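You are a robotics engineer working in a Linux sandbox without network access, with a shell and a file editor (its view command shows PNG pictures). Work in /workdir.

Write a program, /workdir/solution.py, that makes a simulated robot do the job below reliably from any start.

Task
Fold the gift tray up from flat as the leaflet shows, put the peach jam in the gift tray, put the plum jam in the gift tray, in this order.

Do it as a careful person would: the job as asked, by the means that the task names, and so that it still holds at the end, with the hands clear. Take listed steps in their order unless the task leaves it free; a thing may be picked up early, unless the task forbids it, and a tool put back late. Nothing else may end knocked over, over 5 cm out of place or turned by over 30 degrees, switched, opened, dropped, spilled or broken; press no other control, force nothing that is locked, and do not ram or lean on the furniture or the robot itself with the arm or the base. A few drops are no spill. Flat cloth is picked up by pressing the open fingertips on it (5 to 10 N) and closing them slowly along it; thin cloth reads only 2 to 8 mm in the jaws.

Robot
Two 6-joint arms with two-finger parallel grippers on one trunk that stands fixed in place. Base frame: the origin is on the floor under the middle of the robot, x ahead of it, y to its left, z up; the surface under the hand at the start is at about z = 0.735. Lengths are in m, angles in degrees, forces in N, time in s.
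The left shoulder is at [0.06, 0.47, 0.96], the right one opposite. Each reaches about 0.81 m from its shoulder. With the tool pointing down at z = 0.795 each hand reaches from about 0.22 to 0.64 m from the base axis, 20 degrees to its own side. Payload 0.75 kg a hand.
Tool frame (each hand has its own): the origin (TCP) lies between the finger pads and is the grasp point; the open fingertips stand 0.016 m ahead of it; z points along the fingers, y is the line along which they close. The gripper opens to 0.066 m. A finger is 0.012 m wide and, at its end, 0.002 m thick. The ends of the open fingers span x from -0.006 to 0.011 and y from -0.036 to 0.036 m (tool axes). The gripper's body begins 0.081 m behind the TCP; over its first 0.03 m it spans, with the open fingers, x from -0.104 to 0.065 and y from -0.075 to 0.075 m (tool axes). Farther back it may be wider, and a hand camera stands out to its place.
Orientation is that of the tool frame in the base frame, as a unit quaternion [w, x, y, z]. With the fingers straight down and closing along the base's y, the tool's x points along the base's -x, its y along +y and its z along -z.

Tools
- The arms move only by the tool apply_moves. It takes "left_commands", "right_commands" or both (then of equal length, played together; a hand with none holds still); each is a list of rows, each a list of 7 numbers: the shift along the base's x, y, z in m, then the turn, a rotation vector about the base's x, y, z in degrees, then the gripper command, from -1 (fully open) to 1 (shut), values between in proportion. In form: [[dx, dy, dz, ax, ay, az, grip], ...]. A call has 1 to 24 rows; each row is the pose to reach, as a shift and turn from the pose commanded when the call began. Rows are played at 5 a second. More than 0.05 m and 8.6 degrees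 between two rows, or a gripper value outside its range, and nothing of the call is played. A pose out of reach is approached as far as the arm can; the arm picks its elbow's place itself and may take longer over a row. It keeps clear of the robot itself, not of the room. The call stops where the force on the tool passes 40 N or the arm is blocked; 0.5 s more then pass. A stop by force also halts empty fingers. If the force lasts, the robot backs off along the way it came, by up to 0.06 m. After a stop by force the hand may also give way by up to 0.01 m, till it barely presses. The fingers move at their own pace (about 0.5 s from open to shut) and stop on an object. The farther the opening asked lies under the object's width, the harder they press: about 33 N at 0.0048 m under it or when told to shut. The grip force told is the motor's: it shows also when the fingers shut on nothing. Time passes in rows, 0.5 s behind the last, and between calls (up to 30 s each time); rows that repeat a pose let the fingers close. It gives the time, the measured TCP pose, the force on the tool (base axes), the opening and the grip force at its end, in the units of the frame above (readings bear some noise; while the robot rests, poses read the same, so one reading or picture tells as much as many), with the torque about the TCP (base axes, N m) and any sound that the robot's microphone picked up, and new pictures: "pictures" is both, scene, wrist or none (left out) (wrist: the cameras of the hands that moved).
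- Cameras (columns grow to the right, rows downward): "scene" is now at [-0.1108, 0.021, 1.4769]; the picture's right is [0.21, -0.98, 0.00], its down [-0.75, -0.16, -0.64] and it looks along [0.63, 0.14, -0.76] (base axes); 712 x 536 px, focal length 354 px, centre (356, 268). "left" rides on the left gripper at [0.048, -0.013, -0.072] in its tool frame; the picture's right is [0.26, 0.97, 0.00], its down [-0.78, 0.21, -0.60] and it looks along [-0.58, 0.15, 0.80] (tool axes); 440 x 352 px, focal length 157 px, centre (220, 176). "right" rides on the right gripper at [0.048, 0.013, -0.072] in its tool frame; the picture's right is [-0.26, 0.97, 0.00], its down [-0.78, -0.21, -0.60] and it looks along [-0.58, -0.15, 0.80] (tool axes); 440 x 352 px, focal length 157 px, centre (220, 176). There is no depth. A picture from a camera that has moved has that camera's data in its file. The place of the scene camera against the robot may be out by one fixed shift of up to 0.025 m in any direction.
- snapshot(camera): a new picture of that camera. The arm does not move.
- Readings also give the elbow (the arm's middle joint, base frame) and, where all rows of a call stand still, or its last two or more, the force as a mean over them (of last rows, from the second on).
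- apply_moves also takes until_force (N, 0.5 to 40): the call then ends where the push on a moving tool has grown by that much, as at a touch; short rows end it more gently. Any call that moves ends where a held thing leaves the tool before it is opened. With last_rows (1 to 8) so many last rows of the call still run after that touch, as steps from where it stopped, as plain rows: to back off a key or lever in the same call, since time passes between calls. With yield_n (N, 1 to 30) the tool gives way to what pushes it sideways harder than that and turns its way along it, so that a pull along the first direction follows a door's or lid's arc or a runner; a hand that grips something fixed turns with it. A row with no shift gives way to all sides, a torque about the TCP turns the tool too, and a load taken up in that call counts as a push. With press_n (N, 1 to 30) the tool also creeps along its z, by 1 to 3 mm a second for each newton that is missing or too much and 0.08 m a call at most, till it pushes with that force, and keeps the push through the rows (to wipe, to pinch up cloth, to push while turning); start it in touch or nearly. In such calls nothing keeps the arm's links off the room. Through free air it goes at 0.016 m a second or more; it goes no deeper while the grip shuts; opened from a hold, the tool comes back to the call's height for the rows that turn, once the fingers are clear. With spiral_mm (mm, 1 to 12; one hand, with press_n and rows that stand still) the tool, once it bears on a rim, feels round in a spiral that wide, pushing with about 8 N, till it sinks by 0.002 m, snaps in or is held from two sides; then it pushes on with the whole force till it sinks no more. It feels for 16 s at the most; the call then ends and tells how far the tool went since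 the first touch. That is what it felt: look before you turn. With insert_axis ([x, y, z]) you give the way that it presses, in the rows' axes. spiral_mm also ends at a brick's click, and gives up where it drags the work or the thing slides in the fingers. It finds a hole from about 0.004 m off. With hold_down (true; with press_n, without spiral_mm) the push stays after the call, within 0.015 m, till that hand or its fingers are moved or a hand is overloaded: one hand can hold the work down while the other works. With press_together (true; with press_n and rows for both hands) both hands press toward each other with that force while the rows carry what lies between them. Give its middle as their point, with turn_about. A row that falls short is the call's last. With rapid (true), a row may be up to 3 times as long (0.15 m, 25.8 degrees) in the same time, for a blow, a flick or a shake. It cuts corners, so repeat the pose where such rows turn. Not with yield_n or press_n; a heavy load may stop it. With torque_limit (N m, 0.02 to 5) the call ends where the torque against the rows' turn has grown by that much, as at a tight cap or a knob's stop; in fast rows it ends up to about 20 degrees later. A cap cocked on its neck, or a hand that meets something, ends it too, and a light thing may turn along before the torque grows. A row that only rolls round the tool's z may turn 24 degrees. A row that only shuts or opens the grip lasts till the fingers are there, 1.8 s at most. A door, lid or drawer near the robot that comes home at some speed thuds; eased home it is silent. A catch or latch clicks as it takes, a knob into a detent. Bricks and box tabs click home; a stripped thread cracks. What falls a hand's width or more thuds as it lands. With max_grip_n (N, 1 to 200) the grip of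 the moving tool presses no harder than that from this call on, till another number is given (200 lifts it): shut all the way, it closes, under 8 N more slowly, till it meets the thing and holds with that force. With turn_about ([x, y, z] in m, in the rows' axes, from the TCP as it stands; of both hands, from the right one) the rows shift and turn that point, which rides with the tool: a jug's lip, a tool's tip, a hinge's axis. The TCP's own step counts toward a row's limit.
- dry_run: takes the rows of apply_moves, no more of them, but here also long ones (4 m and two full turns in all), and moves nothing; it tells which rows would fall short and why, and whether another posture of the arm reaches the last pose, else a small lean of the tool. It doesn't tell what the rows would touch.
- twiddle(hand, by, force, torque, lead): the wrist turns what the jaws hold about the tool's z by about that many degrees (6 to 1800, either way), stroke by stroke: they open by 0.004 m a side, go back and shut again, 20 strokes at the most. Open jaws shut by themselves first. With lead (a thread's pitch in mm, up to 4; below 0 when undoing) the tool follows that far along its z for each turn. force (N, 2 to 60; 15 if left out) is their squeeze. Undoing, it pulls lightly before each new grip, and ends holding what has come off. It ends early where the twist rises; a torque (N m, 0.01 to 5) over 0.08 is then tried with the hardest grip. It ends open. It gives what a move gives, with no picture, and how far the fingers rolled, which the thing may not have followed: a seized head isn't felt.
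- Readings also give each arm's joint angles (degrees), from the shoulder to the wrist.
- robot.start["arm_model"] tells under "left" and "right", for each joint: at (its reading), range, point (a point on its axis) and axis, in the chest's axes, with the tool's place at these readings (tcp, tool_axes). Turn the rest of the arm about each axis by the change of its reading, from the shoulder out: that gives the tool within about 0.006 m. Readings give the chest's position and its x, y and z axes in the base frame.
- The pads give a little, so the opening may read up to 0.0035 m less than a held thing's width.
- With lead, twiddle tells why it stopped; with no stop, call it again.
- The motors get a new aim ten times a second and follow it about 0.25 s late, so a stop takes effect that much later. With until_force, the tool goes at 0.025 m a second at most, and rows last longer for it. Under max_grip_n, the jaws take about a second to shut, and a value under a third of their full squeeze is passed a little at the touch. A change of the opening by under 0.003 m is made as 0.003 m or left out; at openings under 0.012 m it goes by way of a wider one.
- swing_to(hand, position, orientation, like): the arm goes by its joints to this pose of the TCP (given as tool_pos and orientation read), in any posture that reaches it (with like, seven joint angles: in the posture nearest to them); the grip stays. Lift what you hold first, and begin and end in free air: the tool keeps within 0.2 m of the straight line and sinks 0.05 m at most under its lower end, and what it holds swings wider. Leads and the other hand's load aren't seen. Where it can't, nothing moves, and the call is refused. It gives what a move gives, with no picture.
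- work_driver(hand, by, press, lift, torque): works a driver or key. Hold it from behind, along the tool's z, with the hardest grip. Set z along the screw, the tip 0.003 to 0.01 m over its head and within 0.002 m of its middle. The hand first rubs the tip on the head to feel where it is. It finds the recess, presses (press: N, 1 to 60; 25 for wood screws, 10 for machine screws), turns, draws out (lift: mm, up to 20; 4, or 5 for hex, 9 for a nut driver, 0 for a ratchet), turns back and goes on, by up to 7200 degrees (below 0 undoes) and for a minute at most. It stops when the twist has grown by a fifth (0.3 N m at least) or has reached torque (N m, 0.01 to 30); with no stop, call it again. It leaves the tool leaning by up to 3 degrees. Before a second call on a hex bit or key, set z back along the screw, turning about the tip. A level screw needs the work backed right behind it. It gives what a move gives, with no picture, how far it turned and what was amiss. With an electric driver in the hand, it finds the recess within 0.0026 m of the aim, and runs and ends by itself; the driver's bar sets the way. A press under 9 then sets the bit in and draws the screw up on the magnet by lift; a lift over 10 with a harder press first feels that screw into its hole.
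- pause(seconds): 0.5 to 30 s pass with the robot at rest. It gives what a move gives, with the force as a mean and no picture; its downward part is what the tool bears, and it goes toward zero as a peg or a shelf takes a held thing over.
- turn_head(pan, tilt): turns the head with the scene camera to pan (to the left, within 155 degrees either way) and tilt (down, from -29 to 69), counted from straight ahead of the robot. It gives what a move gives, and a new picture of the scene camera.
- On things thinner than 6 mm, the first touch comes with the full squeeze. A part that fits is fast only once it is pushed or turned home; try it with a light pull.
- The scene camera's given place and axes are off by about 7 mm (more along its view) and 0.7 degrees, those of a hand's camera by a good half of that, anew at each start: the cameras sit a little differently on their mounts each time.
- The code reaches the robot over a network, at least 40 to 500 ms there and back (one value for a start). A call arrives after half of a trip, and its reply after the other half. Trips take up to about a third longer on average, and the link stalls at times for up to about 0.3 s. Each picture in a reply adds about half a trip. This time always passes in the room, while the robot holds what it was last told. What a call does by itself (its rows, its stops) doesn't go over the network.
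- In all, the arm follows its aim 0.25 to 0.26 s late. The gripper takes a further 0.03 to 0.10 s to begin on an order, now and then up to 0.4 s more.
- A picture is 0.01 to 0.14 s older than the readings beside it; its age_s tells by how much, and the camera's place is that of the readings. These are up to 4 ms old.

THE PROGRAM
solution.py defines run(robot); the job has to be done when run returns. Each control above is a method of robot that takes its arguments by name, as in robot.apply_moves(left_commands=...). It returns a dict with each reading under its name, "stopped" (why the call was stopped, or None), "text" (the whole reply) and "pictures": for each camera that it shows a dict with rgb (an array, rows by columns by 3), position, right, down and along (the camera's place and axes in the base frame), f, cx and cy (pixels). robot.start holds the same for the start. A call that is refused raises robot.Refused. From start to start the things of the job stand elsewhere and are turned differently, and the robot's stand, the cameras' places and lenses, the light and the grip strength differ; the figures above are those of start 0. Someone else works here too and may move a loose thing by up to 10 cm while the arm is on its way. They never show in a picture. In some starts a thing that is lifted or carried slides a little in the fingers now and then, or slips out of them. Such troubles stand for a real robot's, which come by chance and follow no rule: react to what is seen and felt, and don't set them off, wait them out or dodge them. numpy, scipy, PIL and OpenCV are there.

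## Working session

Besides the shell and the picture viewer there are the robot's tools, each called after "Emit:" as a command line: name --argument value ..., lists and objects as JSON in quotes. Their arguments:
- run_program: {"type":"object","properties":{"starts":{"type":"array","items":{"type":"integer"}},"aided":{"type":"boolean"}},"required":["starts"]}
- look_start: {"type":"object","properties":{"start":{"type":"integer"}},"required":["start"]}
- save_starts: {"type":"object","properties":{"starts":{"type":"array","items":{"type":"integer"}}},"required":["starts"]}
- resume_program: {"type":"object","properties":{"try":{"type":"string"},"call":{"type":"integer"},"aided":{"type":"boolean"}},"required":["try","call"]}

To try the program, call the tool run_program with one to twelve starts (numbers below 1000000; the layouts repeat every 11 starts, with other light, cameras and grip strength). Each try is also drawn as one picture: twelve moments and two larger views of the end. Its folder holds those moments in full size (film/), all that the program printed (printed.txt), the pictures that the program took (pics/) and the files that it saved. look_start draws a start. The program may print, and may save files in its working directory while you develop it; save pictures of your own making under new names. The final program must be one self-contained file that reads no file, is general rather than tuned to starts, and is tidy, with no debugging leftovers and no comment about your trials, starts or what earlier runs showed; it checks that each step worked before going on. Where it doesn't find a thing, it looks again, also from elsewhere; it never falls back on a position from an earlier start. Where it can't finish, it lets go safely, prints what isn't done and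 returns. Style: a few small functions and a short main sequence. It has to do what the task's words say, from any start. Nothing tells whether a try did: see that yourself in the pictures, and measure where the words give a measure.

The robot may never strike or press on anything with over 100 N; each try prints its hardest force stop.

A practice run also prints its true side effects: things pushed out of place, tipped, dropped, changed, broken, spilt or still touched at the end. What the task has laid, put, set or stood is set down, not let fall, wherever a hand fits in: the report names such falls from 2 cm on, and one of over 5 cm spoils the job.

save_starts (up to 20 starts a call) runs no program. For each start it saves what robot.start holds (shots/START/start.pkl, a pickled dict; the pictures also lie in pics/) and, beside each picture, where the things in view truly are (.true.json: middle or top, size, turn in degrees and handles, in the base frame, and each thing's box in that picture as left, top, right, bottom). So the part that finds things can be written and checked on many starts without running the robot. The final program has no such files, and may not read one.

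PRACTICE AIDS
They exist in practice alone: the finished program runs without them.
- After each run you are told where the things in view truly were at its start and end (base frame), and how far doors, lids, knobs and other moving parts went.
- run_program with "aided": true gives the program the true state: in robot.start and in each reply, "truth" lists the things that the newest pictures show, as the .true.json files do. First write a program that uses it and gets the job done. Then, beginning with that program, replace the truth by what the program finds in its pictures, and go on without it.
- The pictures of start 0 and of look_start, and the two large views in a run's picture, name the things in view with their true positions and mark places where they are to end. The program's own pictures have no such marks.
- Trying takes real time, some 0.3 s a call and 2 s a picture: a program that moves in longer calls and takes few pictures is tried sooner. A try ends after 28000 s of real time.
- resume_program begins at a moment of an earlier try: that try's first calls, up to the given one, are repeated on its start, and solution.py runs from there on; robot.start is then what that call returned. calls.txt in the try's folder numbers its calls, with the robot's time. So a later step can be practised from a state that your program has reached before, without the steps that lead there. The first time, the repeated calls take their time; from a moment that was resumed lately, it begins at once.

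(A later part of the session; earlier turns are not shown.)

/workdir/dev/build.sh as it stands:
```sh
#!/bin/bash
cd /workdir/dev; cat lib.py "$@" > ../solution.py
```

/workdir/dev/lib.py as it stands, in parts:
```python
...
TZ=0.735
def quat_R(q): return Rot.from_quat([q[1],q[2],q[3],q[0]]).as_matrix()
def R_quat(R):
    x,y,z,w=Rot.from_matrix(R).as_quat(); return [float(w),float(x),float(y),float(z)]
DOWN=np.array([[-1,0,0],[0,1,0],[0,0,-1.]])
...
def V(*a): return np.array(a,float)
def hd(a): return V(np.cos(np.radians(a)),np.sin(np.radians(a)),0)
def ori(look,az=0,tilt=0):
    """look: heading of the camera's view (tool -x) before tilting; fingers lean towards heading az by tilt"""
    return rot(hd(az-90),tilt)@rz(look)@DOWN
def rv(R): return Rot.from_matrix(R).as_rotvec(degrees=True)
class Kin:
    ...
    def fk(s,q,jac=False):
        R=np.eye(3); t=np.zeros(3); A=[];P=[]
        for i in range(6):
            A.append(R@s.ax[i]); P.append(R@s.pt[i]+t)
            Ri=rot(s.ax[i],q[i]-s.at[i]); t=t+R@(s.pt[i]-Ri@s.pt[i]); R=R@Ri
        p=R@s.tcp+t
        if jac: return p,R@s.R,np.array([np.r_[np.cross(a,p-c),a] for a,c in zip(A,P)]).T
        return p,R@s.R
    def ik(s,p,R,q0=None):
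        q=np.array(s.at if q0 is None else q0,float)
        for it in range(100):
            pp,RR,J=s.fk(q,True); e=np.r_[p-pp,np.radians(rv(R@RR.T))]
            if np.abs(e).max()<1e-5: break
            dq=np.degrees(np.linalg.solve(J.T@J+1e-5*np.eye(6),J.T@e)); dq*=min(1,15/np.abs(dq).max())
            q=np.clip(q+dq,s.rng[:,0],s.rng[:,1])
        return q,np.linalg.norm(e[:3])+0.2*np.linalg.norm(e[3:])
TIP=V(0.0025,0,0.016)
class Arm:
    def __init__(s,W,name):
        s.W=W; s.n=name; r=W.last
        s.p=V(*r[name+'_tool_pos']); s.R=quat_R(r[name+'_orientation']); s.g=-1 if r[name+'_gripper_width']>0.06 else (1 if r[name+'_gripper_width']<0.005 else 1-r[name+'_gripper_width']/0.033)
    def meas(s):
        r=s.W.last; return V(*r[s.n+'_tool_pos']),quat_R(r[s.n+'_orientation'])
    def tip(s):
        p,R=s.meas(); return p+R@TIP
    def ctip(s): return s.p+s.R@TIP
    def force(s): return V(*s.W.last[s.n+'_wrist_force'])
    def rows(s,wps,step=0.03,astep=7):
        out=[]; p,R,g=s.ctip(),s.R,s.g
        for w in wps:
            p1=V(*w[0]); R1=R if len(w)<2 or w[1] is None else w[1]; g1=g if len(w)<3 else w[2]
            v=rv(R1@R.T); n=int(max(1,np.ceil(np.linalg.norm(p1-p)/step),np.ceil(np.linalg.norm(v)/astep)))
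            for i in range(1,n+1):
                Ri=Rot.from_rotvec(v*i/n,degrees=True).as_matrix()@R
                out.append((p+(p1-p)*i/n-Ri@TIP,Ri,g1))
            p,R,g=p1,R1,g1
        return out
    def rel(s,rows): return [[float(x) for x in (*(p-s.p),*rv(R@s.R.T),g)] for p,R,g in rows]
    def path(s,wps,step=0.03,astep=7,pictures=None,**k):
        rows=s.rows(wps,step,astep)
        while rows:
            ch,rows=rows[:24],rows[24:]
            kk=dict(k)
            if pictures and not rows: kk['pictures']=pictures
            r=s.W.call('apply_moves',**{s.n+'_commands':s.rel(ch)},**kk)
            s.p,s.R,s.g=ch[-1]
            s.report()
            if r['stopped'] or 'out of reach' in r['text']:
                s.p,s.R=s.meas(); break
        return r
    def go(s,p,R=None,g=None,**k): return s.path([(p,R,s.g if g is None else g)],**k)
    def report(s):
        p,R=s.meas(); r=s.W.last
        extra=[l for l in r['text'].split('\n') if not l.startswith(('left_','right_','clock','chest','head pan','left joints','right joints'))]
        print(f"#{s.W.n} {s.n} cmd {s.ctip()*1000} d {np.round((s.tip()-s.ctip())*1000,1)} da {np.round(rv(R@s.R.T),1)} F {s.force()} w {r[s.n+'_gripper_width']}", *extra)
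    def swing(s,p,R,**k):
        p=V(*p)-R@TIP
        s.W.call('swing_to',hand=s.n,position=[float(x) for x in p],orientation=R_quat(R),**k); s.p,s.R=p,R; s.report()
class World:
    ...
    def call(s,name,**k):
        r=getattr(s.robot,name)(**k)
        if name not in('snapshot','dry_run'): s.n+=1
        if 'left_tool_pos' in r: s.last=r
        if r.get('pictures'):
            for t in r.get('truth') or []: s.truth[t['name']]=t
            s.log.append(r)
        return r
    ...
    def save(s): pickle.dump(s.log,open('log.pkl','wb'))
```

View /tmp/v/a.png

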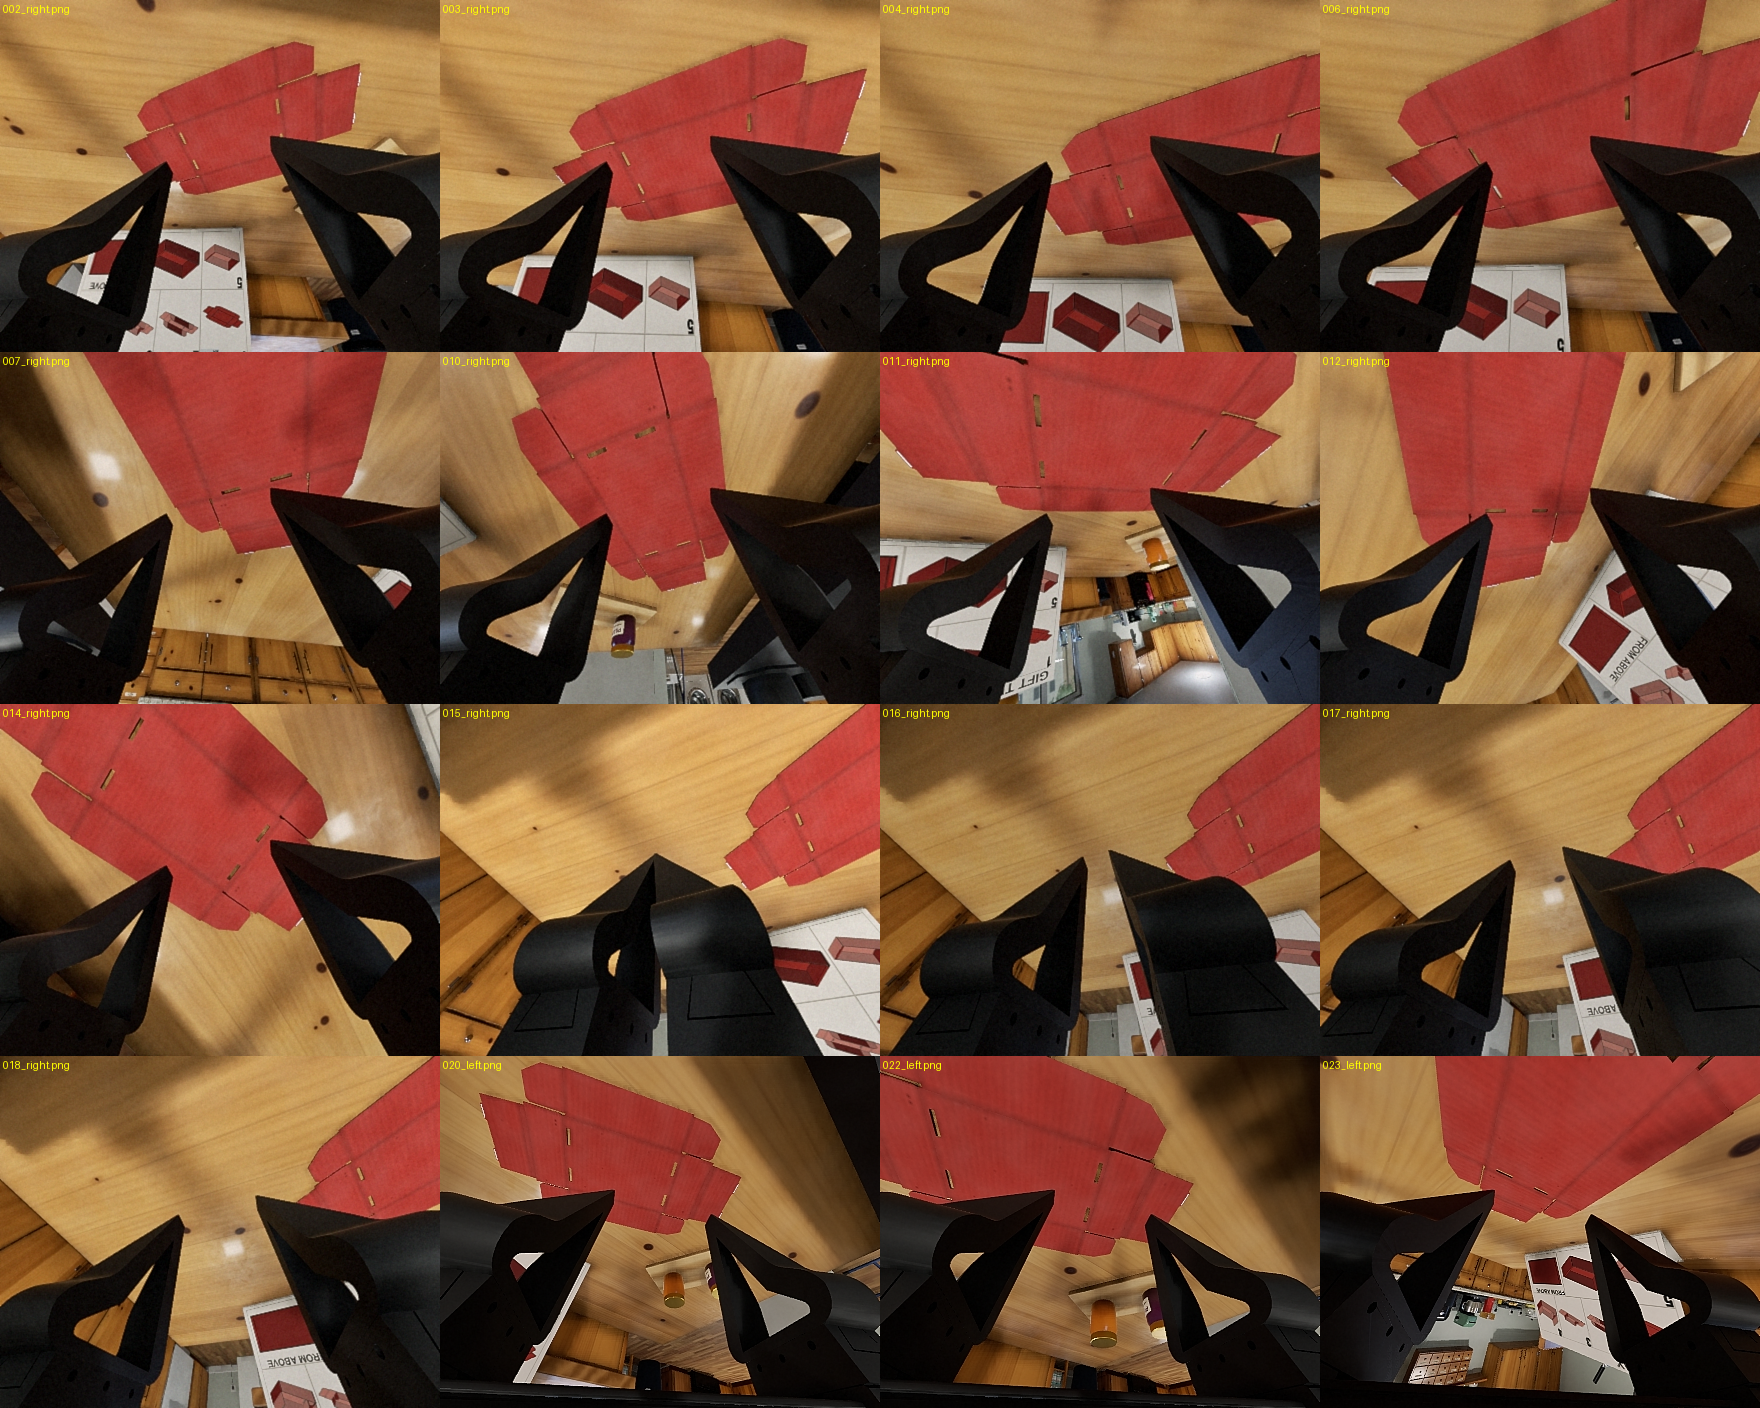

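```bash
cd /workdir/dev; cat > rect.py <<'E'
from lib import *
import cv2
log=pickle.load(open('../runs/003_start0/log.pkl','rb'))
def rect(pic,c,yaw,z=0.738,res=0.0005,U=0.23,Vv=0.13):
    u,v=np.meshgrid(np.arange(-U,U,res),np.arange(Vv,-Vv,-res))
    P=np.array([c[0],c[1],z])+u[...,None]*hd(yaw)+v[...,None]*hd(yaw+90)-pic['position']
    d=P@pic['along']
    return cv2.remap(pic['rgb'],(pic['cx']+pic['f']*(P@pic['right'])/d-0.5).astype('f4'),(pic['cy']+pic['f']*(P@pic['down'])/d-0.5).astype('f4'),cv2.INTER_CUBIC)
ims=[]
for r in log:
    for c,p in r['pictures'].items():
        if c!='scene': ims.append(rect(p,(0.42,-0.012),-66))
sel=[0,1,3,5,8,13]
M=np.vstack([np.hstack([ims[sel[2*i]],ims[sel[2*i+1]]]) for i in range(3)])
Image.fromarray(M).save('/tmp/v/a.png')
import glob
# mean geometry from the true files
acc={}
for f in glob.glob('../shots/*/pics/000_scene.true.json'):
    T={t['name']:t for t in json.load(open(f))['things']}
    if 'gift tray right inner wall' not in T or 'gift tray left inner wall' not in T: continue
    a=V(*T['gift tray right inner wall']['centre']);b=V(*T['gift tray left inner wall']['centre'])
    c=(a+b)/2; u=(a-b)/np.linalg.norm(a-b); v=np.cross([0,0,1],u)
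    for n,t in T.items():
        if 'gift tray' in n:
            for k in('centre','pivot','handles','top'):
                if k in t:
                    p=np.array(t[k]).reshape(3)-c; acc.setdefault((n,k),[]).append([p@u,p@v])
for k in sorted(acc): print(k,np.round(np.mean(acc[k],0)*1000,1),len(acc[k]))
E
python3 rect.py
```

```text
('gift tray', 'centre') [-0.1 -0.1] 15
('gift tray back wall', 'centre') [-0.1 83.1] 15
('gift tray back wall', 'pivot') [ 0.2 56.6] 15
('gift tray front wall', 'centre') [  0.  -83.3] 15
('gift tray front wall', 'pivot') [ -0.1 -56.4] 15
('gift tray inside', 'top') [-0.2  4. ] 15
('gift tray left back ear', 'centre') [-114.4   81.7] 13
('gift tray left back ear', 'handles') [-134.2   77.8] 13
('gift tray left back ear', 'pivot') [-89.7  83.5] 13
('gift tray left front ear', 'centre') [-114.6  -81.8] 11
('gift tray left front ear', 'handles') [-134.4  -77.7] 11
('gift tray left front ear', 'pivot') [-89.8 -83.6] 11
('gift tray left inner wall', 'centre') [-179.3   -0. ] 15
('gift tray left inner wall', 'handles') [-197.4   -0.2] 15
('gift tray left inner wall', 'pivot') [-153.2   -0.1] 15
('gift tray left outer wall', 'centre') [-120.1    0. ] 15
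('gift tray left outer wall', 'pivot') [-93.5  -0. ] 15
('gift tray left wall top', 'centre') [-149.8   -0.1] 15
('gift tray left wall top', 'pivot') [-146.2   -0.2] 15
('gift tray right back ear', 'centre') [114.7  82. ] 11
('gift tray right back ear', 'handles') [134.3  77.6] 11
('gift tray right back ear', 'pivot') [89.9 84. ] 11
('gift tray right front ear', 'centre') [114.4 -81.6] 14
('gift tray right front ear', 'handles') [134.5 -77.5] 14
('gift tray right front ear', 'pivot') [ 89.9 -83.7] 14
('gift tray right inner wall', 'centre') [179.3  -0. ] 15
('gift tray right inner wall', 'handles') [197.3   0.1] 15
('gift tray right inner wall', 'pivot') [153.    0.3] 15
('gift tray right outer wall', 'centre') [119.9  -0.1] 15
('gift tray right outer wall', 'pivot') [93.2 -0.1] 15
('gift tray right wall top', 'centre') [149.9  -0.1] 15
('gift tray right wall top', 'pivot') [146.4   0. ] 15
```

View /tmp/v/a.png

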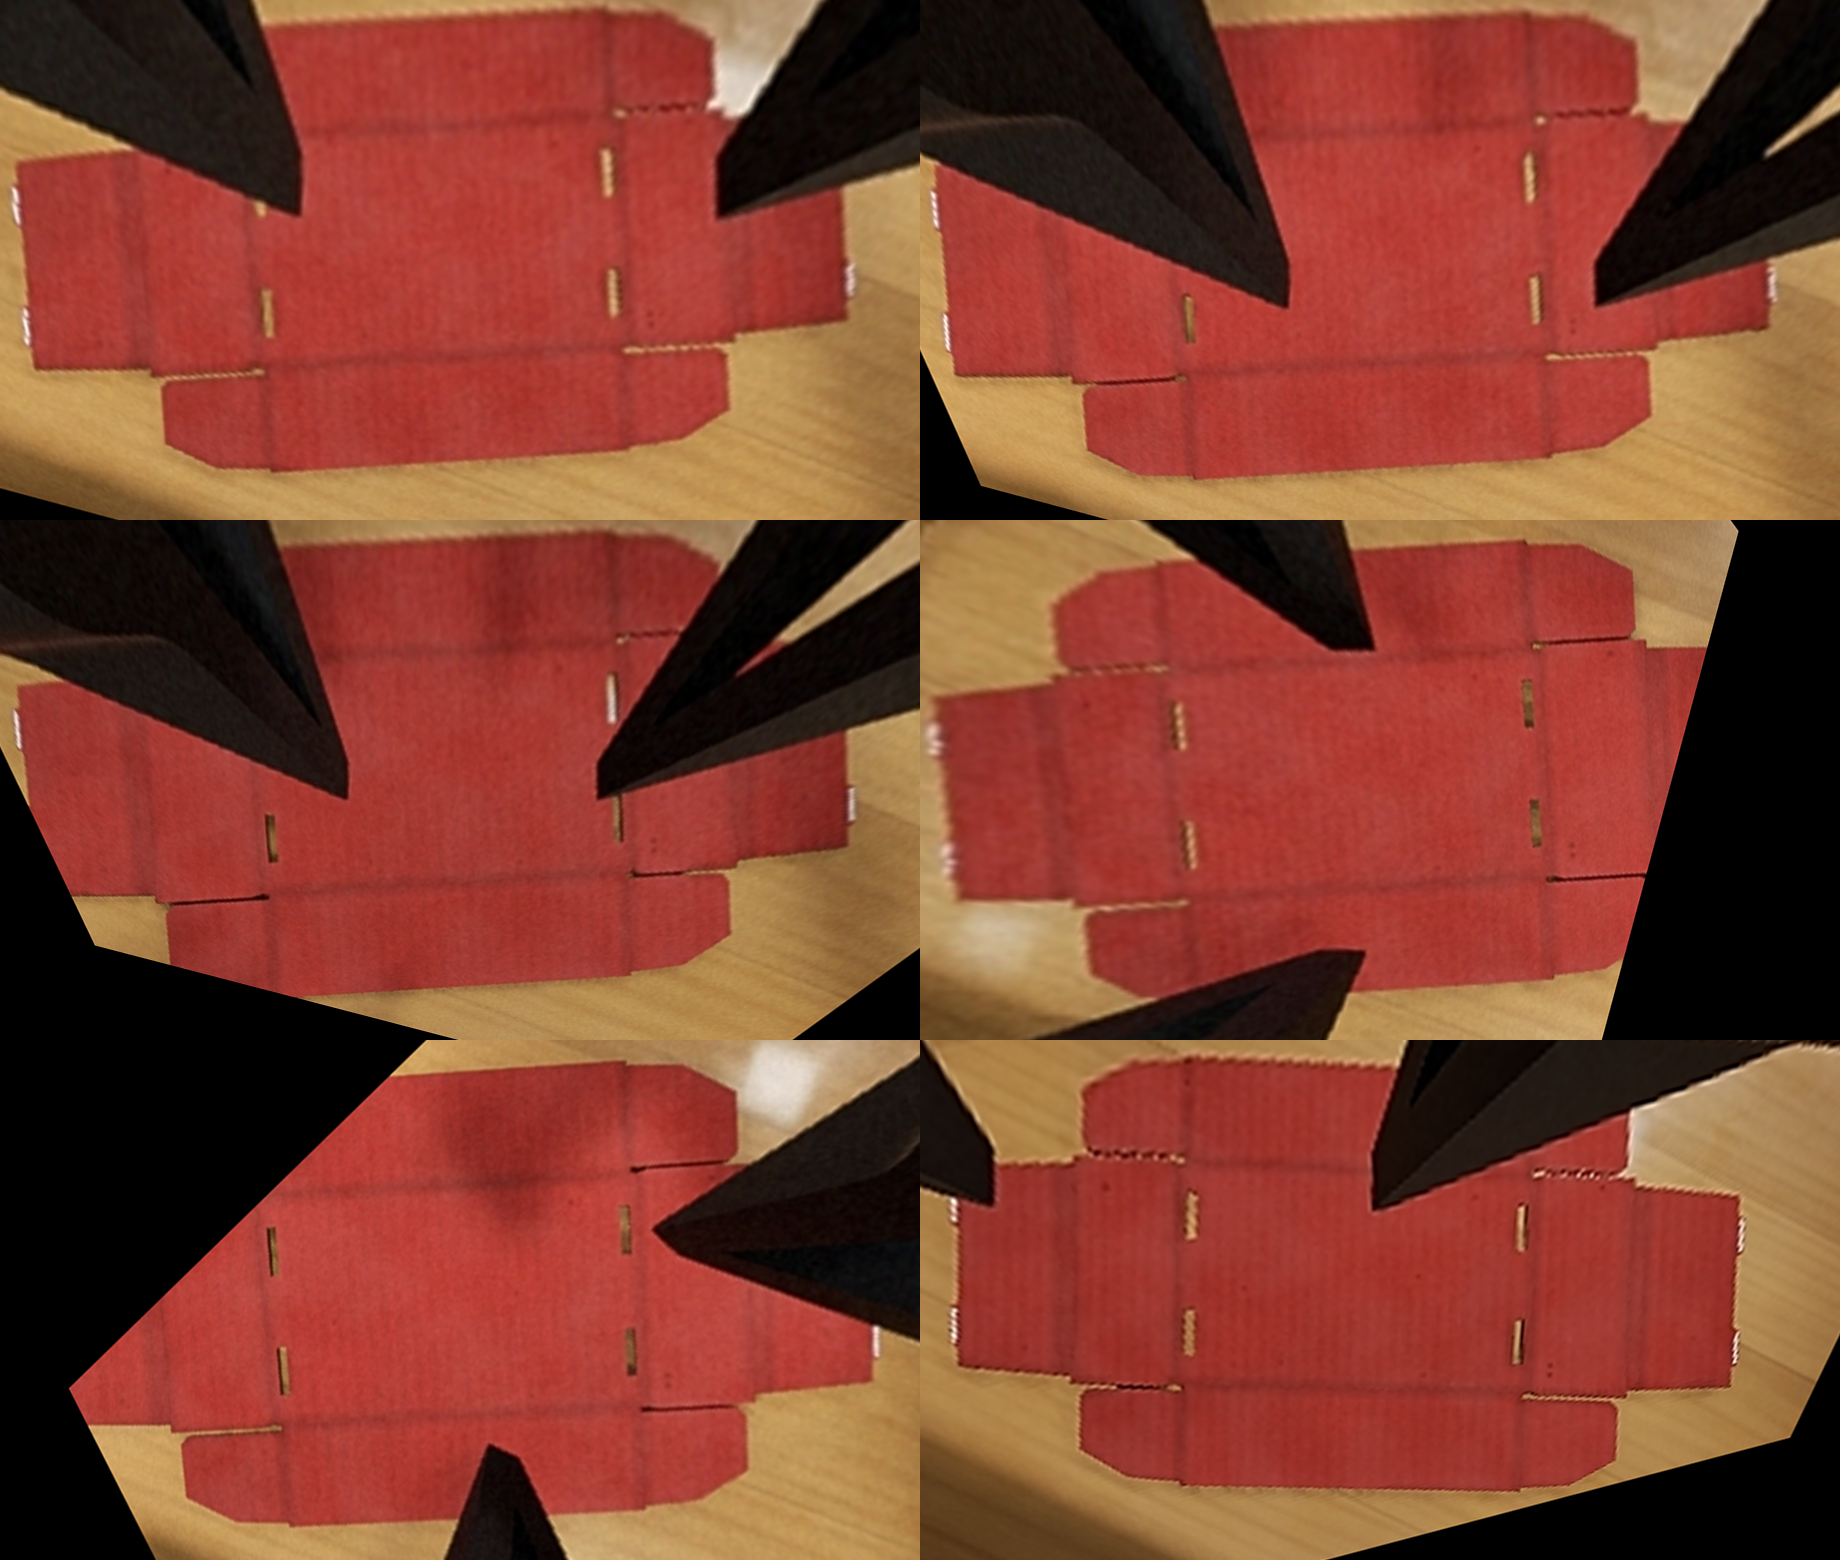

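```bash
cd /workdir/dev; cat > e2.py <<'E'
def run(robot):
    W=World(robot); L,R=W.L,W.R
    rng=np.random.default_rng(0); data=[]
    for A,B,sg in((R,L,-1),(L,R,1)):
        A.go([0.35,sg*0.4,1.0],DOWN); B.go([0.35,-sg*0.45,1.0],DOWN)
        K=Kin(robot.start['arm_model'][A.n])
        p=V(0.35,sg*0.2,0.9); o=ori(0)
        A.swing(p,o)
        for i in range(70):
            while True:
                if i%5==0:
                    p=V(rng.uniform(0.33,0.46),sg*rng.uniform(-0.0,0.2),rng.uniform(0.85,0.9)); o=ori(rng.uniform(-60,60)-sg*50,-sg*rng.uniform(30,100),rng.uniform(0,40))
                    p1=p
                else: p1=p+rng.normal(size=3)*0.012
                q,e=K.ik(p1-o@TIP,o)
                if e<1e-4 and q[1]<62 and q[2]>15: break
            r=A.go(p1,o)
            r2=W.call('pause',seconds=2) if i%5==2 else None
            data.append((A.n,A.p,A.R,{k:v for k,v in r.items() if k!='pictures'},r2))
    pickle.dump((robot.start['arm_model'],data),open('data.pkl','wb'))
E
./build.sh e2.py
```

```text
(no output)
```

Emit:
run_program --starts '[1]'

```text
start 1: the program ran to its end; ended at 270 s after 174 calls; force stops 0; side effects: none; picture: runs/004_start1/film.png
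truly, at the start (base frame, m): gift tray middle [0.464, -0.081, 0.736], turned -64.0 degrees; peach jam middle [0.624, 0.245, 0.782], turned 102.0 degrees; gift tray inside top [0.468, -0.08, 0.738], turned -64.0 degrees; plum jam middle [0.515, 0.237, 0.782], turned 82.0 degrees; gift tray front wall middle [0.389, -0.118, 0.736], turned to -0.0 degrees (shut 90.0, open 0.0); gift tray left front ear middle [0.341, -0.014, 0.736], turned to -0.0 degrees (shut 90.0, open 0.0); gift tray right front ear middle [0.44, -0.22, 0.736], turned to -0.0 degrees (shut 90.0, open 0.0); gift tray left inner wall middle [0.386, 0.08, 0.736], turned to -0.0 degrees (shut 90.0, open 0.0); gift tray left outer wall middle [0.412, 0.027, 0.736], turned to 0.0 degrees (shut 90.0, open 0.0); gift tray left wall top middle [0.399, 0.053, 0.736], turned to -0.0 degrees (shut 90.0, open 0.0); gift tray right outer wall middle [0.516, -0.189, 0.736], turned to 0.0 degrees (shut 90.0, open 0.0); small jam board middle [0.569, 0.241, 0.741], turned 94.0 degrees; gift tray left back ear middle [0.488, 0.057, 0.736], turned to 0.0 degrees (shut 90.0, open 0.0); gift tray right wall top middle [0.529, -0.216, 0.736], turned to -0.0 degrees (shut 90.0, open 0.0); gift tray back wall middle [0.539, -0.045, 0.736], turned to -0.0 degrees (shut 90.0, open 0.0); gift tray right inner wall middle [0.542, -0.243, 0.736], turned to -0.0 degrees (shut 90.0, open 0.0)
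truly, at the end (base frame, m): gift tray middle [0.464, -0.081, 0.736], turned -64.0 degrees; peach jam middle [0.624, 0.245, 0.782], turned 102.0 degrees; gift tray inside top [0.468, -0.08, 0.738], turned -64.0 degrees; plum jam middle [0.515, 0.237, 0.782], turned 82.0 degrees; gift tray left inner wall middle [0.386, 0.08, 0.736], turned to -0.0 degrees (shut 90.0, open 0.0); gift tray left wall top middle [0.399, 0.053, 0.736], turned to -0.0 degrees (shut 90.0, open 0.0); gift tray left outer wall middle [0.412, 0.027, 0.736], turned to 0.0 degrees (shut 90.0, open 0.0); gift tray left back ear middle [0.488, 0.057, 0.736], turned to 0.0 degrees (shut 90.0, open 0.0); gift tray left front ear middle [0.341, -0.014, 0.736], turned to -0.0 degrees (shut 90.0, open 0.0); small jam board middle [0.569, 0.241, 0.741], turned 94.0 degrees; gift tray back wall middle [0.539, -0.045, 0.736], turned to -0.0 degrees (shut 90.0, open 0.0); gift tray front wall middle [0.389, -0.118, 0.736], turned to -0.0 degrees (shut 90.0, open 0.0); gift tray right back ear middle [0.588, -0.149, 0.736], turned to -0.0 degrees (shut 90.0, open 0.0); gift tray right outer wall middle [0.516, -0.189, 0.736], turned to 0.0 degrees (shut 90.0, open 0.0); gift tray right front ear middle [0.44, -0.22, 0.736], turned to -0.0 degrees (shut 90.0, open 0.0); gift tray right inner wall middle [0.542, -0.243, 0.736], turned to -0.0 degrees (shut 90.0, open 0.0)
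truly, parts that move: gift tray front wall turns from 90 (shut) to 0 (open) degrees: -0 at the start, -0 to -0 on the way, -0 at the end; gift tray left front ear turns from 90 (shut) to 0 (open) degrees: -0 at the start, -0 to -0 on the way, -0 at the end; gift tray right front ear turns from 90 (shut) to 0 (open) degrees: -0 at the start, -0 to -0 on the way, -0 at the end; gift tray left inner wall turns from 90 (shut) to 0 (open) degrees: -0 at the start, -0 to -0 on the way, -0 at the end; gift tray left outer wall turns from 90 (shut) to 0 (open) degrees: 0 at the start, 0 to 0 on the way, 0 at the end; gift tray left wall top turns from 90 (shut) to 0 (open) degrees: -0 at the start, -0 to -0 on the way, -0 at the end; gift tray right outer wall turns from 90 (shut) to 0 (open) degrees: 0 at the start, 0 to 0 on the way, 0 at the end; gift tray left back ear turns from 90 (shut) to 0 (open) degrees: 0 at the start, 0 to 0 on the way, 0 at the end
ft cmd [457.6876 124.525  849.9425] d [-3.4  1.5 -5.4] da [ 0.8  0.7 -0.3] F [-3.4  2.4  2.6] w 0.066
#149 left cmd [462.1137 139.2949 864.2279] d [ -4.4   1.2 -24. ] da [1.4 1.9 0. ] F [ 8.5 -7.3 -5.4] w 0.066
#150 left cmd [470.8031 122.1118 854.1728] d [-3.5  4.3 -6. ] da [ 0.5  0.8 -0.1] F [-7.5  7.   0.7] w 0.066
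#151 left cmd [367.28    45.8303 884.7651] d [ -0.3   2.6 -21.3] da [1.8 1.3 0.2] F [ 7.2 -9.4 -4. ] w 0.066
#152 left cmd [373.8135  43.9816 897.7315] d [ -3.9   5.2 -26. ] da [ 2.5  1.6 -0.1] F [-0.3 -0.5 -6.5] w 0.066
#153 left cmd [349.2824  62.1212 884.0009] d [ -0.6   4.3 -19.9] da [2.1 1.3 0.4] F [ 6.  -8.2 -3.8] w 0.066
#155 left cmd [360.7707  54.8204 897.4839] d [ -5.8   6.8 -22.8] da [ 2.3  1.4 -0. ] F [-0.4  0.5 -5.5] w 0.066
#156 left cmd [376.5175  69.8244 897.7338] d [ -4.1   3.1 -20.6] da [2.1 1.5 0.1] F [ 5.2 -8.4 -4.3] w 0.066
#157 left cmd [403.2436 187.3132 869.3837] d [-3.7  0.4 -4.7] da [0.5 0.6 0.5] F [-8.8  3.1  0.8] w 0.066
#158 left cmd [408.3569 197.4441 868.1644] d [-3.9  0.1 -4.1] da [ 0.4  0.5 -0. ] F [-7.8  1.9  1. ] w 0.066
#159 left cmd [399.046  177.3734 858.6829] d [-0.2  2.3 -2.3] da [ 0.3 -0.1 -0.5] F [1.1 0.5 4.1] w 0.066
#161 left cmd [417.313 186.299 878.827] d [ -5.4   0.7 -10. ] da [ 0.6  0.8 -0.2] F [-6.7  2.9 -0.9] w 0.066
#162 left cmd [387.6753 164.0552 856.7946] d [-0.2  0.2 -4.1] da [ 0.4  0.4 -0.2] F [ 2.9 -1.   2.2] w 0.066
#163 left cmd [354.9362  13.4847 888.6632] d [-0.8  3.3 -7.1] da [ 0.7  0.6 -0.1] F [-7.4 11.7 -0.8] w 0.066
#164 left cmd [350.7965 -16.5881 878.3681] d [-0.3  4.7 -7.3] da [0.8 0.5 0.2] F [-7.7 13.1 -1.4] w 0.066
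#165 left cmd [352.6549  31.6819 890.5921] d [ -2.1   2.1 -26.2] da [2.4 1.5 0.1] F [  8.3 -12.3  -1.5] w 0.066
#167 left cmd [371.7469   8.7603 885.631 ] d [-3.4  3.8 -8.6] da [0.8 0.5 0.2] F [-7.4 11.7 -0.1] w 0.066
#168 left cmd [308.1432  19.0447 895.2284] d [ -1.    3.7 -22.9] da [2.4 1.5 0.1] F [  7.4 -12.8  -1.6] w 0.066
#169 left cmd [409.6044 122.1597 869.1419] d [-1.2  4.4 -4.7] da [0.6 0.7 0.1] F [-9.1  7.1  0.7] w 0.066
#170 left cmd [405.4644 138.4249 869.1684] d [ -2.4   4.4 -20.5] da [ 1.7  1.9 -0.1] F [ 9.6 -7.7 -3.4] w 0.066
#171 left cmd [400.1179 123.8622 871.7528] d [ -4.4   8.6 -20.8] da [ 1.7  1.9 -0.1] F [-1.6 -0.4 -4.4] w 0.066
#173 left cmd [401.4896 135.8785 846.4817] d [ 0.8  3.4 -4.3] da [ 0.6  0.5 -0.2] F [ 3.5 -2.9  1.9] w 0.066
#174 left cmd [407.0419 130.1405 853.0807] d [-0.4  5.7 -4.7] da [0.5 0.3 0. ] F [-9.4  6.4  0.4] w 0.066
```

```bash
cd /workdir/dev; cat > fr.py <<'E'
from lib import *
am,data=pickle.load(open('../runs/004_start1/data.pkl','rb'))
k=[0,1,3,4,5,6]
for n in('right','left'):
    K=Kin(am[n]); prev=None; rows=[]
    for nn,p,R,r,r2 in data:
        if nn!=n: continue
        q=np.array(r[n+'_joint angles'])[k]
        qc,e=K.ik(p,R,q)
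        qm,e2=K.ik(V(*r[n+'_tool_pos']),quat_R(r[n+'_orientation']),q)
        if prev is not None: rows.append((qc,qm,qm-prev,q,None if r2 is None else K.ik(V(*r2[n+'_tool_pos']),quat_R(r2[n+'_orientation']),q)[0]))
        prev=qm if r2 is None else K.ik(V(*r2[n+'_tool_pos']),quat_R(r2[n+'_orientation']),q)[0]
    print(n,'fk check',np.abs(np.array([r[1]-r[3] for r in rows])).max(0))
    E=np.array([r[1]-r[0] for r in rows]); D=np.array([r[2] for r in rows]); Q=np.array([r[1] for r in rows])
    for j in range(6):
        up=D[:,j]>0.25; dn=D[:,j]<-0.25
        print(j,'up %.2f+-%.2f (%d)  down %.2f+-%.2f (%d)  stuck range %.2f %.2f'%(E[up,j].mean(),E[up,j].std(),up.sum(),E[dn,j].mean(),E[dn,j].std(),dn.sum(),E[~up&~dn,j].min() if (~up&~dn).any() else 0,E[~up&~dn,j].max() if (~up&~dn).any() else 0))
    print('creep',np.array([r[4]-r[1] for r in rows if r[4] is not None])[:6])
    if n=='right':
        for e,d,q in list(zip(E,D,Q))[:25]: print(np.round(q),np.round(d,1),np.round(e,2))
E
python3 fr.py
```

```text
right fk check [0.1022 0.1178 0.1874 1.8012 0.1882 1.7953]
0 up -0.18+-0.14 (30)  down 0.23+-0.16 (26)  stuck range -0.31 0.43
1 up 0.19+-0.37 (33)  down 2.41+-0.66 (26)  stuck range 0.06 2.16
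2 up -0.21+-0.42 (30)  down 0.91+-0.39 (34)  stuck range -0.03 0.65
3 up -0.39+-0.52 (18)  down 0.08+-0.50 (28)  stuck range -0.47 0.31
4 up -0.33+-0.29 (35)  down 0.28+-0.32 (32)  stuck range 0.01 0.05
5 up -0.18+-0.49 (31)  down 0.22+-0.48 (33)  stuck range -0.61 0.27
creep [[ 0.0223 -0.2262  0.393   0.1403 -0.1633 -0.0559]
 [ 0.0699 -0.1659  0.2189 -0.0839 -0.1721  0.0978]
 [ 0.108  -0.2144  0.0634 -0.0587  0.0326  0.0028]
 [-0.0166  0.1482 -0.2514  0.1152  0.0783 -0.0429]
 [-0.1463  0.1856 -0.1254  0.2385  0.1876 -0.4581]
 [-0.0566 -0.0025  0.1977 -0.0012 -0.0909  0.0202]]
[40. 34. 89. 43. 40. 18.] [-0.2  4.  -5.2 -0.4  0.5  0.7] [ 0.28  0.24  0.8  -0.38 -0.27  0.14]
[40. 30. 98. 45. 38. 15.] [ 0.1 -4.1  8.7  2.3 -2.  -2.7] [-0.24  2.72 -0.4  -0.84  0.48  0.5 ]
[ 41.  30. 101.  49.  35.  12.] [ 1.6  0.   2.6  3.4 -3.1 -3. ] [-0.24  1.74  0.25 -0.24  0.25 -0.15]
[40. 30. 98. 46. 37. 14.] [-1.4 -0.  -2.6 -2.2  2.3  1.7] [ 0.39  1.18  1.32  0.41 -0.75 -0.48]
[ 45.  24. 103.  24.  35.  23.] [  5.1  -5.8   5.3 -22.3  -1.6   9.1] [-0.24  2.31  0.35  0.62  0.04 -0.43]
[ 45.  24. 102.  24.  35.  22.] [-0.5  0.  -0.8  0.3 -0.2 -1.6] [ 0.16  0.06  1.29  0.2   0.01 -0.4 ]
[ 46.  22. 106.  24.  35.  23.] [ 1.2 -1.9  3.4 -0.3 -0.5  1.5] [-0.14  2.46  0.12  0.5   0.21 -0.68]
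[ 46.  22. 106.  24.  34.  23.] [ 0.3 -0.1  0.1  0.  -0.5  0.1] [-0.17  1.53  0.53  0.31  0.21 -0.61]
[ 45.  22. 102.  24.  36.  23.] [-1.2  0.4 -3.9 -0.5  2.4 -0.3] [-0.01 -0.01  1.25  0.69 -0.33 -0.97]
[ 38.  17. 102.   9.  54.   1.] [ -7.1  -5.8  -0.8 -15.   17.8 -22.1] [-0.09  1.98  0.8   0.17 -0.17  0.26]
[38. 17. 97.  8. 56.  1.] [-0.2  0.7 -4.6 -0.4  2.   0. ] [ 0.07 -0.27  1.33 -0.13 -0.35  0.27]
[40. 17. 97.  7. 58.  4.] [ 2.1 -0.7 -0.2 -0.7  2.3  2.8] [-0.4   2.32  0.43 -0.   -0.21 -0.17]
[38. 19. 94.  8. 57.  1.] [-1.9  2.6 -2.6  0.3 -0.9 -2.5] [ 0.15  0.07  0.93 -0.38  0.17  0.17]
[ 39.  15. 102.   8.  55.   2.] [ 1.2 -4.3  8.2  0.  -2.8  0.9] [-0.09  2.59 -0.32 -0.3   0.17 -0.02]
[ 55.  41.  62.  -0.  76. -31.] [ 15.4  26.5 -41.   -7.8  21.7 -32.7] [-0.24  0.31  0.72  0.31 -0.14  0.2 ]
[ 54.  40.  63.  -0.  77. -31.] [-0.2 -1.2  1.8 -0.   1.  -0.7] [-0.07  3.45 -1.24  0.28  0.31 -0.11]
[ 55.  41.  62.  -0.  77. -30.] [ 0.9  1.4 -1.8 -0.1 -0.8  1. ] [-0.31  0.36  0.4   0.2   0.63 -0.33]
[ 54.  48.  48.  -0.  83. -31.] [ -1.1   6.2 -13.1  -0.1   6.4  -1.1] [ 0.04  0.64  0.34  0.18 -0.06  0.04]
[ 57.  40.  65.  -0.  76. -28.] [ 2.9 -7.3 16.7  0.  -7.3  3. ] [-0.1   3.29 -0.98  0.3   0.7  -0.15]
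[ 28.  11. 124.  60.  32. -63.] [-29.5 -29.3  59.1  60.1 -44.  -34.1] [ 0.59  1.99  0.06 -0.65 -0.38  0.39]
[ 29.  11. 124.  61.  31. -62.] [ 1.7 -0.2  0.4  1.4 -1.   0.3] [-0.08  2.16  0.12  0.53  0.11 -0.95]
[ 26.  13. 120.  60.  33. -63.] [-3.4  2.5 -4.2 -1.1  2.  -1.1] [ 0.39  0.02  0.89  0.23 -0.48  0.04]
[ 26.  12. 127.  66.  32. -70.] [-0.3 -1.8  6.8  5.1 -1.2 -6.6] [ 0.23  1.98 -0.04 -0.13  0.2  -0.14]
[ 27.  11. 121.  56.  34. -57.] [ 1.7 -1.2 -5.4 -9.5  1.9 13.2] [-0.32  2.08  0.62  0.2  -0.13 -0.4 ]
[  20.   28.   99.   47.   56. -102.] [ -7.3  17.3 -22.7  -9.1  22.2 -44.3] [ 0.3   0.02  0.82 -0.02 -0.47  0.34]
left fk check [0.1034 0.1055 0.1758 0.3439 0.1683 0.4143]
0 up -0.15+-0.15 (30)  down 0.17+-0.20 (29)  stuck range -0.47 0.29
1 up 0.17+-0.19 (23)  down 2.39+-0.54 (22)  stuck range 0.07 2.98
2 up 0.05+-0.33 (33)  down 1.00+-0.30 (29)  stuck range 0.06 0.88
3 up -0.24+-0.32 (28)  down 0.15+-0.25 (25)  stuck range -0.27 0.62
4 up -0.36+-0.23 (31)  down 0.18+-0.20 (34)  stuck range -0.36 0.47
5 up -0.24+-0.36 (28)  down 0.26+-0.46 (30)  stuck range -1.10 0.78
creep [[-0.0611 -0.19    0.2696 -0.0472  0.0135  0.1295]
 [-0.1143  0.0605 -0.0712  0.0443 -0.1223 -0.1542]
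 [-0.0682 -0.0655  0.0322  0.0561 -0.2148 -0.108 ]
 [-0.0093  0.1206 -0.3482  0.1132  0.1155 -0.1788]
 [ 0.0188 -0.1354 -0.0139 -0.046  -0.0811  0.0461]
 [-0.0361 -0.0989 -0.0582  0.2456  0.0439 -0.3443]]
```

```bash
cd /workdir/dev; cat > fr2.py <<'E'
from lib import *
am,data=pickle.load(open('../runs/004_start1/data.pkl','rb'))
k=[0,1,3,4,5,6]
def feats(q):
    a=np.radians(q[1]+11.2); b=np.radians(q[1]+q[2])
    return np.sin(a),np.sin(b)
for n in('right','left'):
    K=Kin(am[n]); prev=None; E=[];D=[];F=[]
    for nn,p,R,r,r2 in data:
        if nn!=n: continue
        q=np.array(r[n+'_joint angles'])[k]
        qc,e=K.ik(p,R,q)
        if prev is not None:
            J=K.fk(q,True)[2]
            # lever of the tool's weight about each joint, and of the links
            E.append(q-qc); D.append(q-prev); F.append([*feats(q),*(-J[2])])
        prev=q if r2 is None else np.array(r2[n+'_joint angles'])[k]
    E,D,F=map(np.array,(E,D,F))
    for j in range(6):
        for sg in(1,-1):
            m=D[:,j]*sg>0.45
            X=np.c_[np.ones(m.sum()),F[m,2+j]] if j else np.ones((m.sum(),1))
            c=np.linalg.lstsq(X,E[m,j],rcond=None)[0]
            print(n,j,sg,c,'res %.2f'%(E[m,j]-X@c).std(),m.sum(),'lever range',F[m,2+j].min().round(2),F[m,2+j].max().round(2))
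E
python3 fr2.py
```

```text
right 0 1 [-0.1731] res 0.13 28 lever range -0.0 -0.0
right 0 -1 [0.2381] res 0.15 24 lever range -0.0 -0.0
right 1 1 [-0.0114  0.3112] res 0.25 28 lever range 0.42 0.58
right 1 -1 [-1.7807  8.8653] res 0.46 26 lever range 0.38 0.56
right 2 1 [-0.8279  2.1785] res 0.42 29 lever range 0.24 0.34
right 2 -1 [0.7533 0.5723] res 0.40 34 lever range 0.26 0.35
right 3 1 [-0.5824 -3.4256] res 0.54 17 lever range -0.09 0.0
right 3 -1 [-0.1031 -4.435 ] res 0.37 23 lever range -0.1 0.02
right 4 1 [-0.2989 -1.671 ] res 0.29 31 lever range -0.04 0.12
right 4 -1 [ 0.3092 -1.7969] res 0.32 32 lever range -0.05 0.1
right 5 1 [   -0.1118 -9952.4437] res 0.34 29 lever range -0.0 0.0
right 5 -1 [     0.2081 -10312.4562] res 0.38 30 lever range -0.0 0.0
left 0 1 [-0.1326] res 0.16 27 lever range 0.0 0.0
left 0 -1 [0.1928] res 0.21 26 lever range 0.0 0.0
left 1 1 [-0.8132  1.912 ] res 0.18 22 lever range 0.42 0.58
left 1 -1 [0.6586 3.5768] res 0.54 20 lever range 0.39 0.56
left 2 1 [ 0.4135 -1.2738] res 0.32 32 lever range 0.26 0.37
left 2 -1 [ 1.4546 -1.4324] res 0.32 27 lever range 0.27 0.39
left 3 1 [-0.3617 -4.616 ] res 0.30 26 lever range -0.08 0.03
left 3 -1 [ 0.1803 -3.274 ] res 0.27 16 lever range -0.09 0.03
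left 4 1 [-0.4516  2.189 ] res 0.21 30 lever range -0.02 0.12
left 4 -1 [0.1256 1.3977] res 0.18 32 lever range -0.02 0.12
left 5 1 [  -0.2652 -814.1468] res 0.35 28 lever range -0.0 0.0
left 5 -1 [    0.2599 -4242.5203] res 0.46 27 lever range -0.0 0.0
```

```bash
cd /workdir/dev; python3 - <<'E'
s=open('lib.py').read()
i=s.index('TIP=V(')
s=s[:i]+'''TIP=V(0.0025,0,0.016)
JI=[0,1,3,4,5,6]
_LOG=[]
def log(*a):
    with open('dbg.txt','a') as f: print(*a,file=f)
def mm(p): return np.round(np.array(p)*1000,1)
class Arm:
    def __init__(s,W,name):
        s.W=W; s.n=name; r=W.last; s.K=Kin(W.model[name]); s.sg=1 if name=='left' else -1
        s.p,s.R=s.meas()
        w=r[name+'_gripper_width']; s.g=-1 if w>0.06 else (1 if w<0.005 else 1-w/0.033)
        s.tp,s.tR=s.tip(),s.R
        s.q=s.joints(); s.s=np.zeros(6); s.bias=np.zeros((2,6))
    def meas(s):
        r=s.W.last; return V(*r[s.n+'_tool_pos']),quat_R(r[s.n+'_orientation'])
    def joints(s):
        p,R=s.meas(); return s.K.ik(p,R,np.array(s.W.last[s.n+'_joint angles'])[JI])[0]
    def tip(s):
        p,R=s.meas(); return p+R@TIP
    def force(s): return V(*s.W.last[s.n+'_wrist_force'])
    def lag(s,q,st):
        lev=-s.K.fk(q,True)[2][2]
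        up=V(-.17,.17,-.1,-.3,-.33,-.2); dn=V(.2,-.5+6*lev[1],.95,.15,.22,.23)
        w=(st+1)/2
        return w*(up+s.bias[0])+(1-w)*(dn+s.bias[1])
    def rows(s,wps,step=0.02,astep=5,comp=True):
        out=[]; p,R,g,q,st=s.tp,s.tR,s.g,s.q,s.s
        for w in wps:
            p1=V(*w[0]); R1=R if len(w)<2 or w[1] is None else w[1]; g1=g if len(w)<3 else w[2]
            v=rv(R1@R.T); n=int(max(1,np.ceil(np.linalg.norm(p1-p)/step-1e-6),np.ceil(np.linalg.norm(v)/astep-1e-6)))
            for i in range(1,n+1):
                Ri=Rot.from_rotvec(v*i/n,degrees=True).as_matrix()@R; pi=p+(p1-p)*i/n
                q1,e=s.K.ik(pi-Ri@TIP,Ri,q)
                if e>1e-3: log('  UNREACHABLE',s.n,mm(pi),round(e,4),q1)
                st=np.clip(st+(q1-q)/0.1,-1,1); q=q1
                pc,Rc=s.K.fk(q-s.lag(q,st))
                out.append((pc,Rc,g1,pi,Ri,q,st))
            p,R,g=p1,R1,g1
        return out
    def rel(s,rows): return [[float(x) for x in (*(r[0]-s.p),*rv(r[1]@s.R.T),r[2])] for r in rows]
    def took(s,row,r,free):
        s.p,s.R,s.g,s.tp,s.tR,s.q,s.s=row
        if r['stopped'] or s.n+' hand out of reach' in r['text']:
            s.p,s.R=s.meas(); s.tp,s.tR=s.tip(),s.R; s.q=s.joints(); s.report(); return False
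        s.report()
        if free:
            e=s.joints()-s.q
            s.bias[0]+=0.3*np.clip(e,-.6,.6)*(s.s>0.99); s.bias[1]+=0.3*np.clip(e,-.6,.6)*(s.s<-0.99)
        return True
    def path(s,wps,step=0.02,astep=5,pictures=None,free=False,**k):
        rows=s.rows(wps,step,astep)
        while rows:
            ch,rows=rows[:24],rows[24:]
            kk=dict(k)
            if pictures and not rows: kk['pictures']=pictures
            r=s.W.call('apply_moves',**{s.n+'_commands':s.rel(ch)},**kk)
            if not s.took(ch[-1],r,free): break
        if pictures: s.W.show(r)
        return r
    def go(s,p,R=None,g=None,**k): return s.path([(p,R,s.g if g is None else g)],**k)
    def by(s,d,R=None,g=None,**k): return s.go(s.tp+d,R,g,**k)
    def report(s):
        p,R=s.meas(); r=s.W.last
        extra=[l for l in r['text'].split('\\n') if not l.startswith(('left_','right_','clock','chest','head pan','left joints','right joints'))]
        log(f"#{s.W.n} {s.n[0]} aim {mm(s.tp)} d {mm(s.tip()-s.tp)} da {np.round(rv(R@s.tR.T),1)} F {s.force()} w {r[s.n+'_gripper_width']}", *extra)
    def swing(s,p,R,**k):
        s.tp,s.tR=V(*p),R; p=V(*p)-R@TIP
        s.W.call('swing_to',hand=s.n,position=[float(x) for x in p],orientation=R_quat(R),**k); s.p,s.R=p,R; s.q=s.joints(); s.s=np.zeros(6); s.report()
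class World:
    def __init__(s,robot,n=0):
        s.robot=robot; s.last=robot.start; s.n=n; s.truth={t['name']:t for t in robot.start.get('truth') or []}; s.log=[]
        s.model=robot.start['arm_model']
        s.L=Arm(s,'left'); s.R=Arm(s,'right')
    def call(s,name,**k):
        r=getattr(s.robot,name)(**k)
        if name not in('snapshot','dry_run'): s.n+=1
        if 'left_tool_pos' in r: s.last=r
        if r.get('pictures'):
            for t in r.get('truth') or []: s.truth[t['name']]=t
            s.log.append(dict(r,n=s.n,last={k:v for k,v in s.last.items() if k not in('pictures','truth')}))
            for c,p in r['pictures'].items(): Image.fromarray(p['rgb']).save(f'p{s.n:03d}_{c}.png')
            s.save()
        return r
    def snap(s,cam):
        r=s.call('snapshot',camera=cam); s.show(r); return r
    def show(s,r=None):
        r=r or s.last
        T={t['name']:t for t in r.get('truth') or []}
        g=T.get('gift tray',{})
        log('   TRUTH',g.get('centre'),g.get('yaw'),g.get('tilt'),' '.join(''.join(w[0] for w in n.split()[2:])+':%g'%t['now'] for n,t in sorted(T.items()) if 'now' in t))
    def tray(s):
        T=s.truth; a=V(*T['gift tray']['centre']); return a,T['gift tray']['yaw']
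    def save(s): pickle.dump(s.log,open('log.pkl','wb'))
'''
open('lib.py','w').write(s)
E
cat > e3.py <<'E'
def run(robot):
    W=World(robot); L,R=W.L,W.R
    c,yaw=W.tray(); c[2]=TZ; u,v,z=hd(yaw),hd(yaw+90),V(0,0,1)
    T=lambda a,b,h:c+(a*u+b*v+h*z)/1000
    R.go([0.30,-0.2,0.85],ori(24,24,30),g=1,free=True)
    oL=ori(-66,-66,35)
    L.go(T(-50,20,100),oL,g=1,free=True)
    L.go(T(-50,20,25),free=True)
    for h in (15,5,-5,-15): L.go(T(-50,20,h))
    W.snap('left')
    oR=ori(-66,24,30)
    R.go(T(40,-135,60),oR,free=True)
    R.go(T(40,-135,25),free=True)
    for h in (15,5,-5,-10): R.go(T(40,-135,h))
    W.snap('right'); W.snap('scene')
    for b in (-120,-110,-100): R.go(T(40,b,-8),step=0.005,pictures='wrist')
    for a in (10,20,35,50,70,90,110):
        R.go(T(40,-56.5-45*np.cos(np.radians(a)),45*np.sin(np.radians(a))),step=0.005,pictures='wrist')
        if a in (50,90): W.snap('scene')
    R.go(T(40,-120,60),pictures='both')
    W.call('pause',seconds=10); W.snap('scene')
E
./build.sh e3.py; cat > /workdir/last.sh <<'E'
#!/bin/bash
ls -d /workdir/runs/* | tail -1
E
chmod +x /workdir/last.sh
```

```text
(no output)
```

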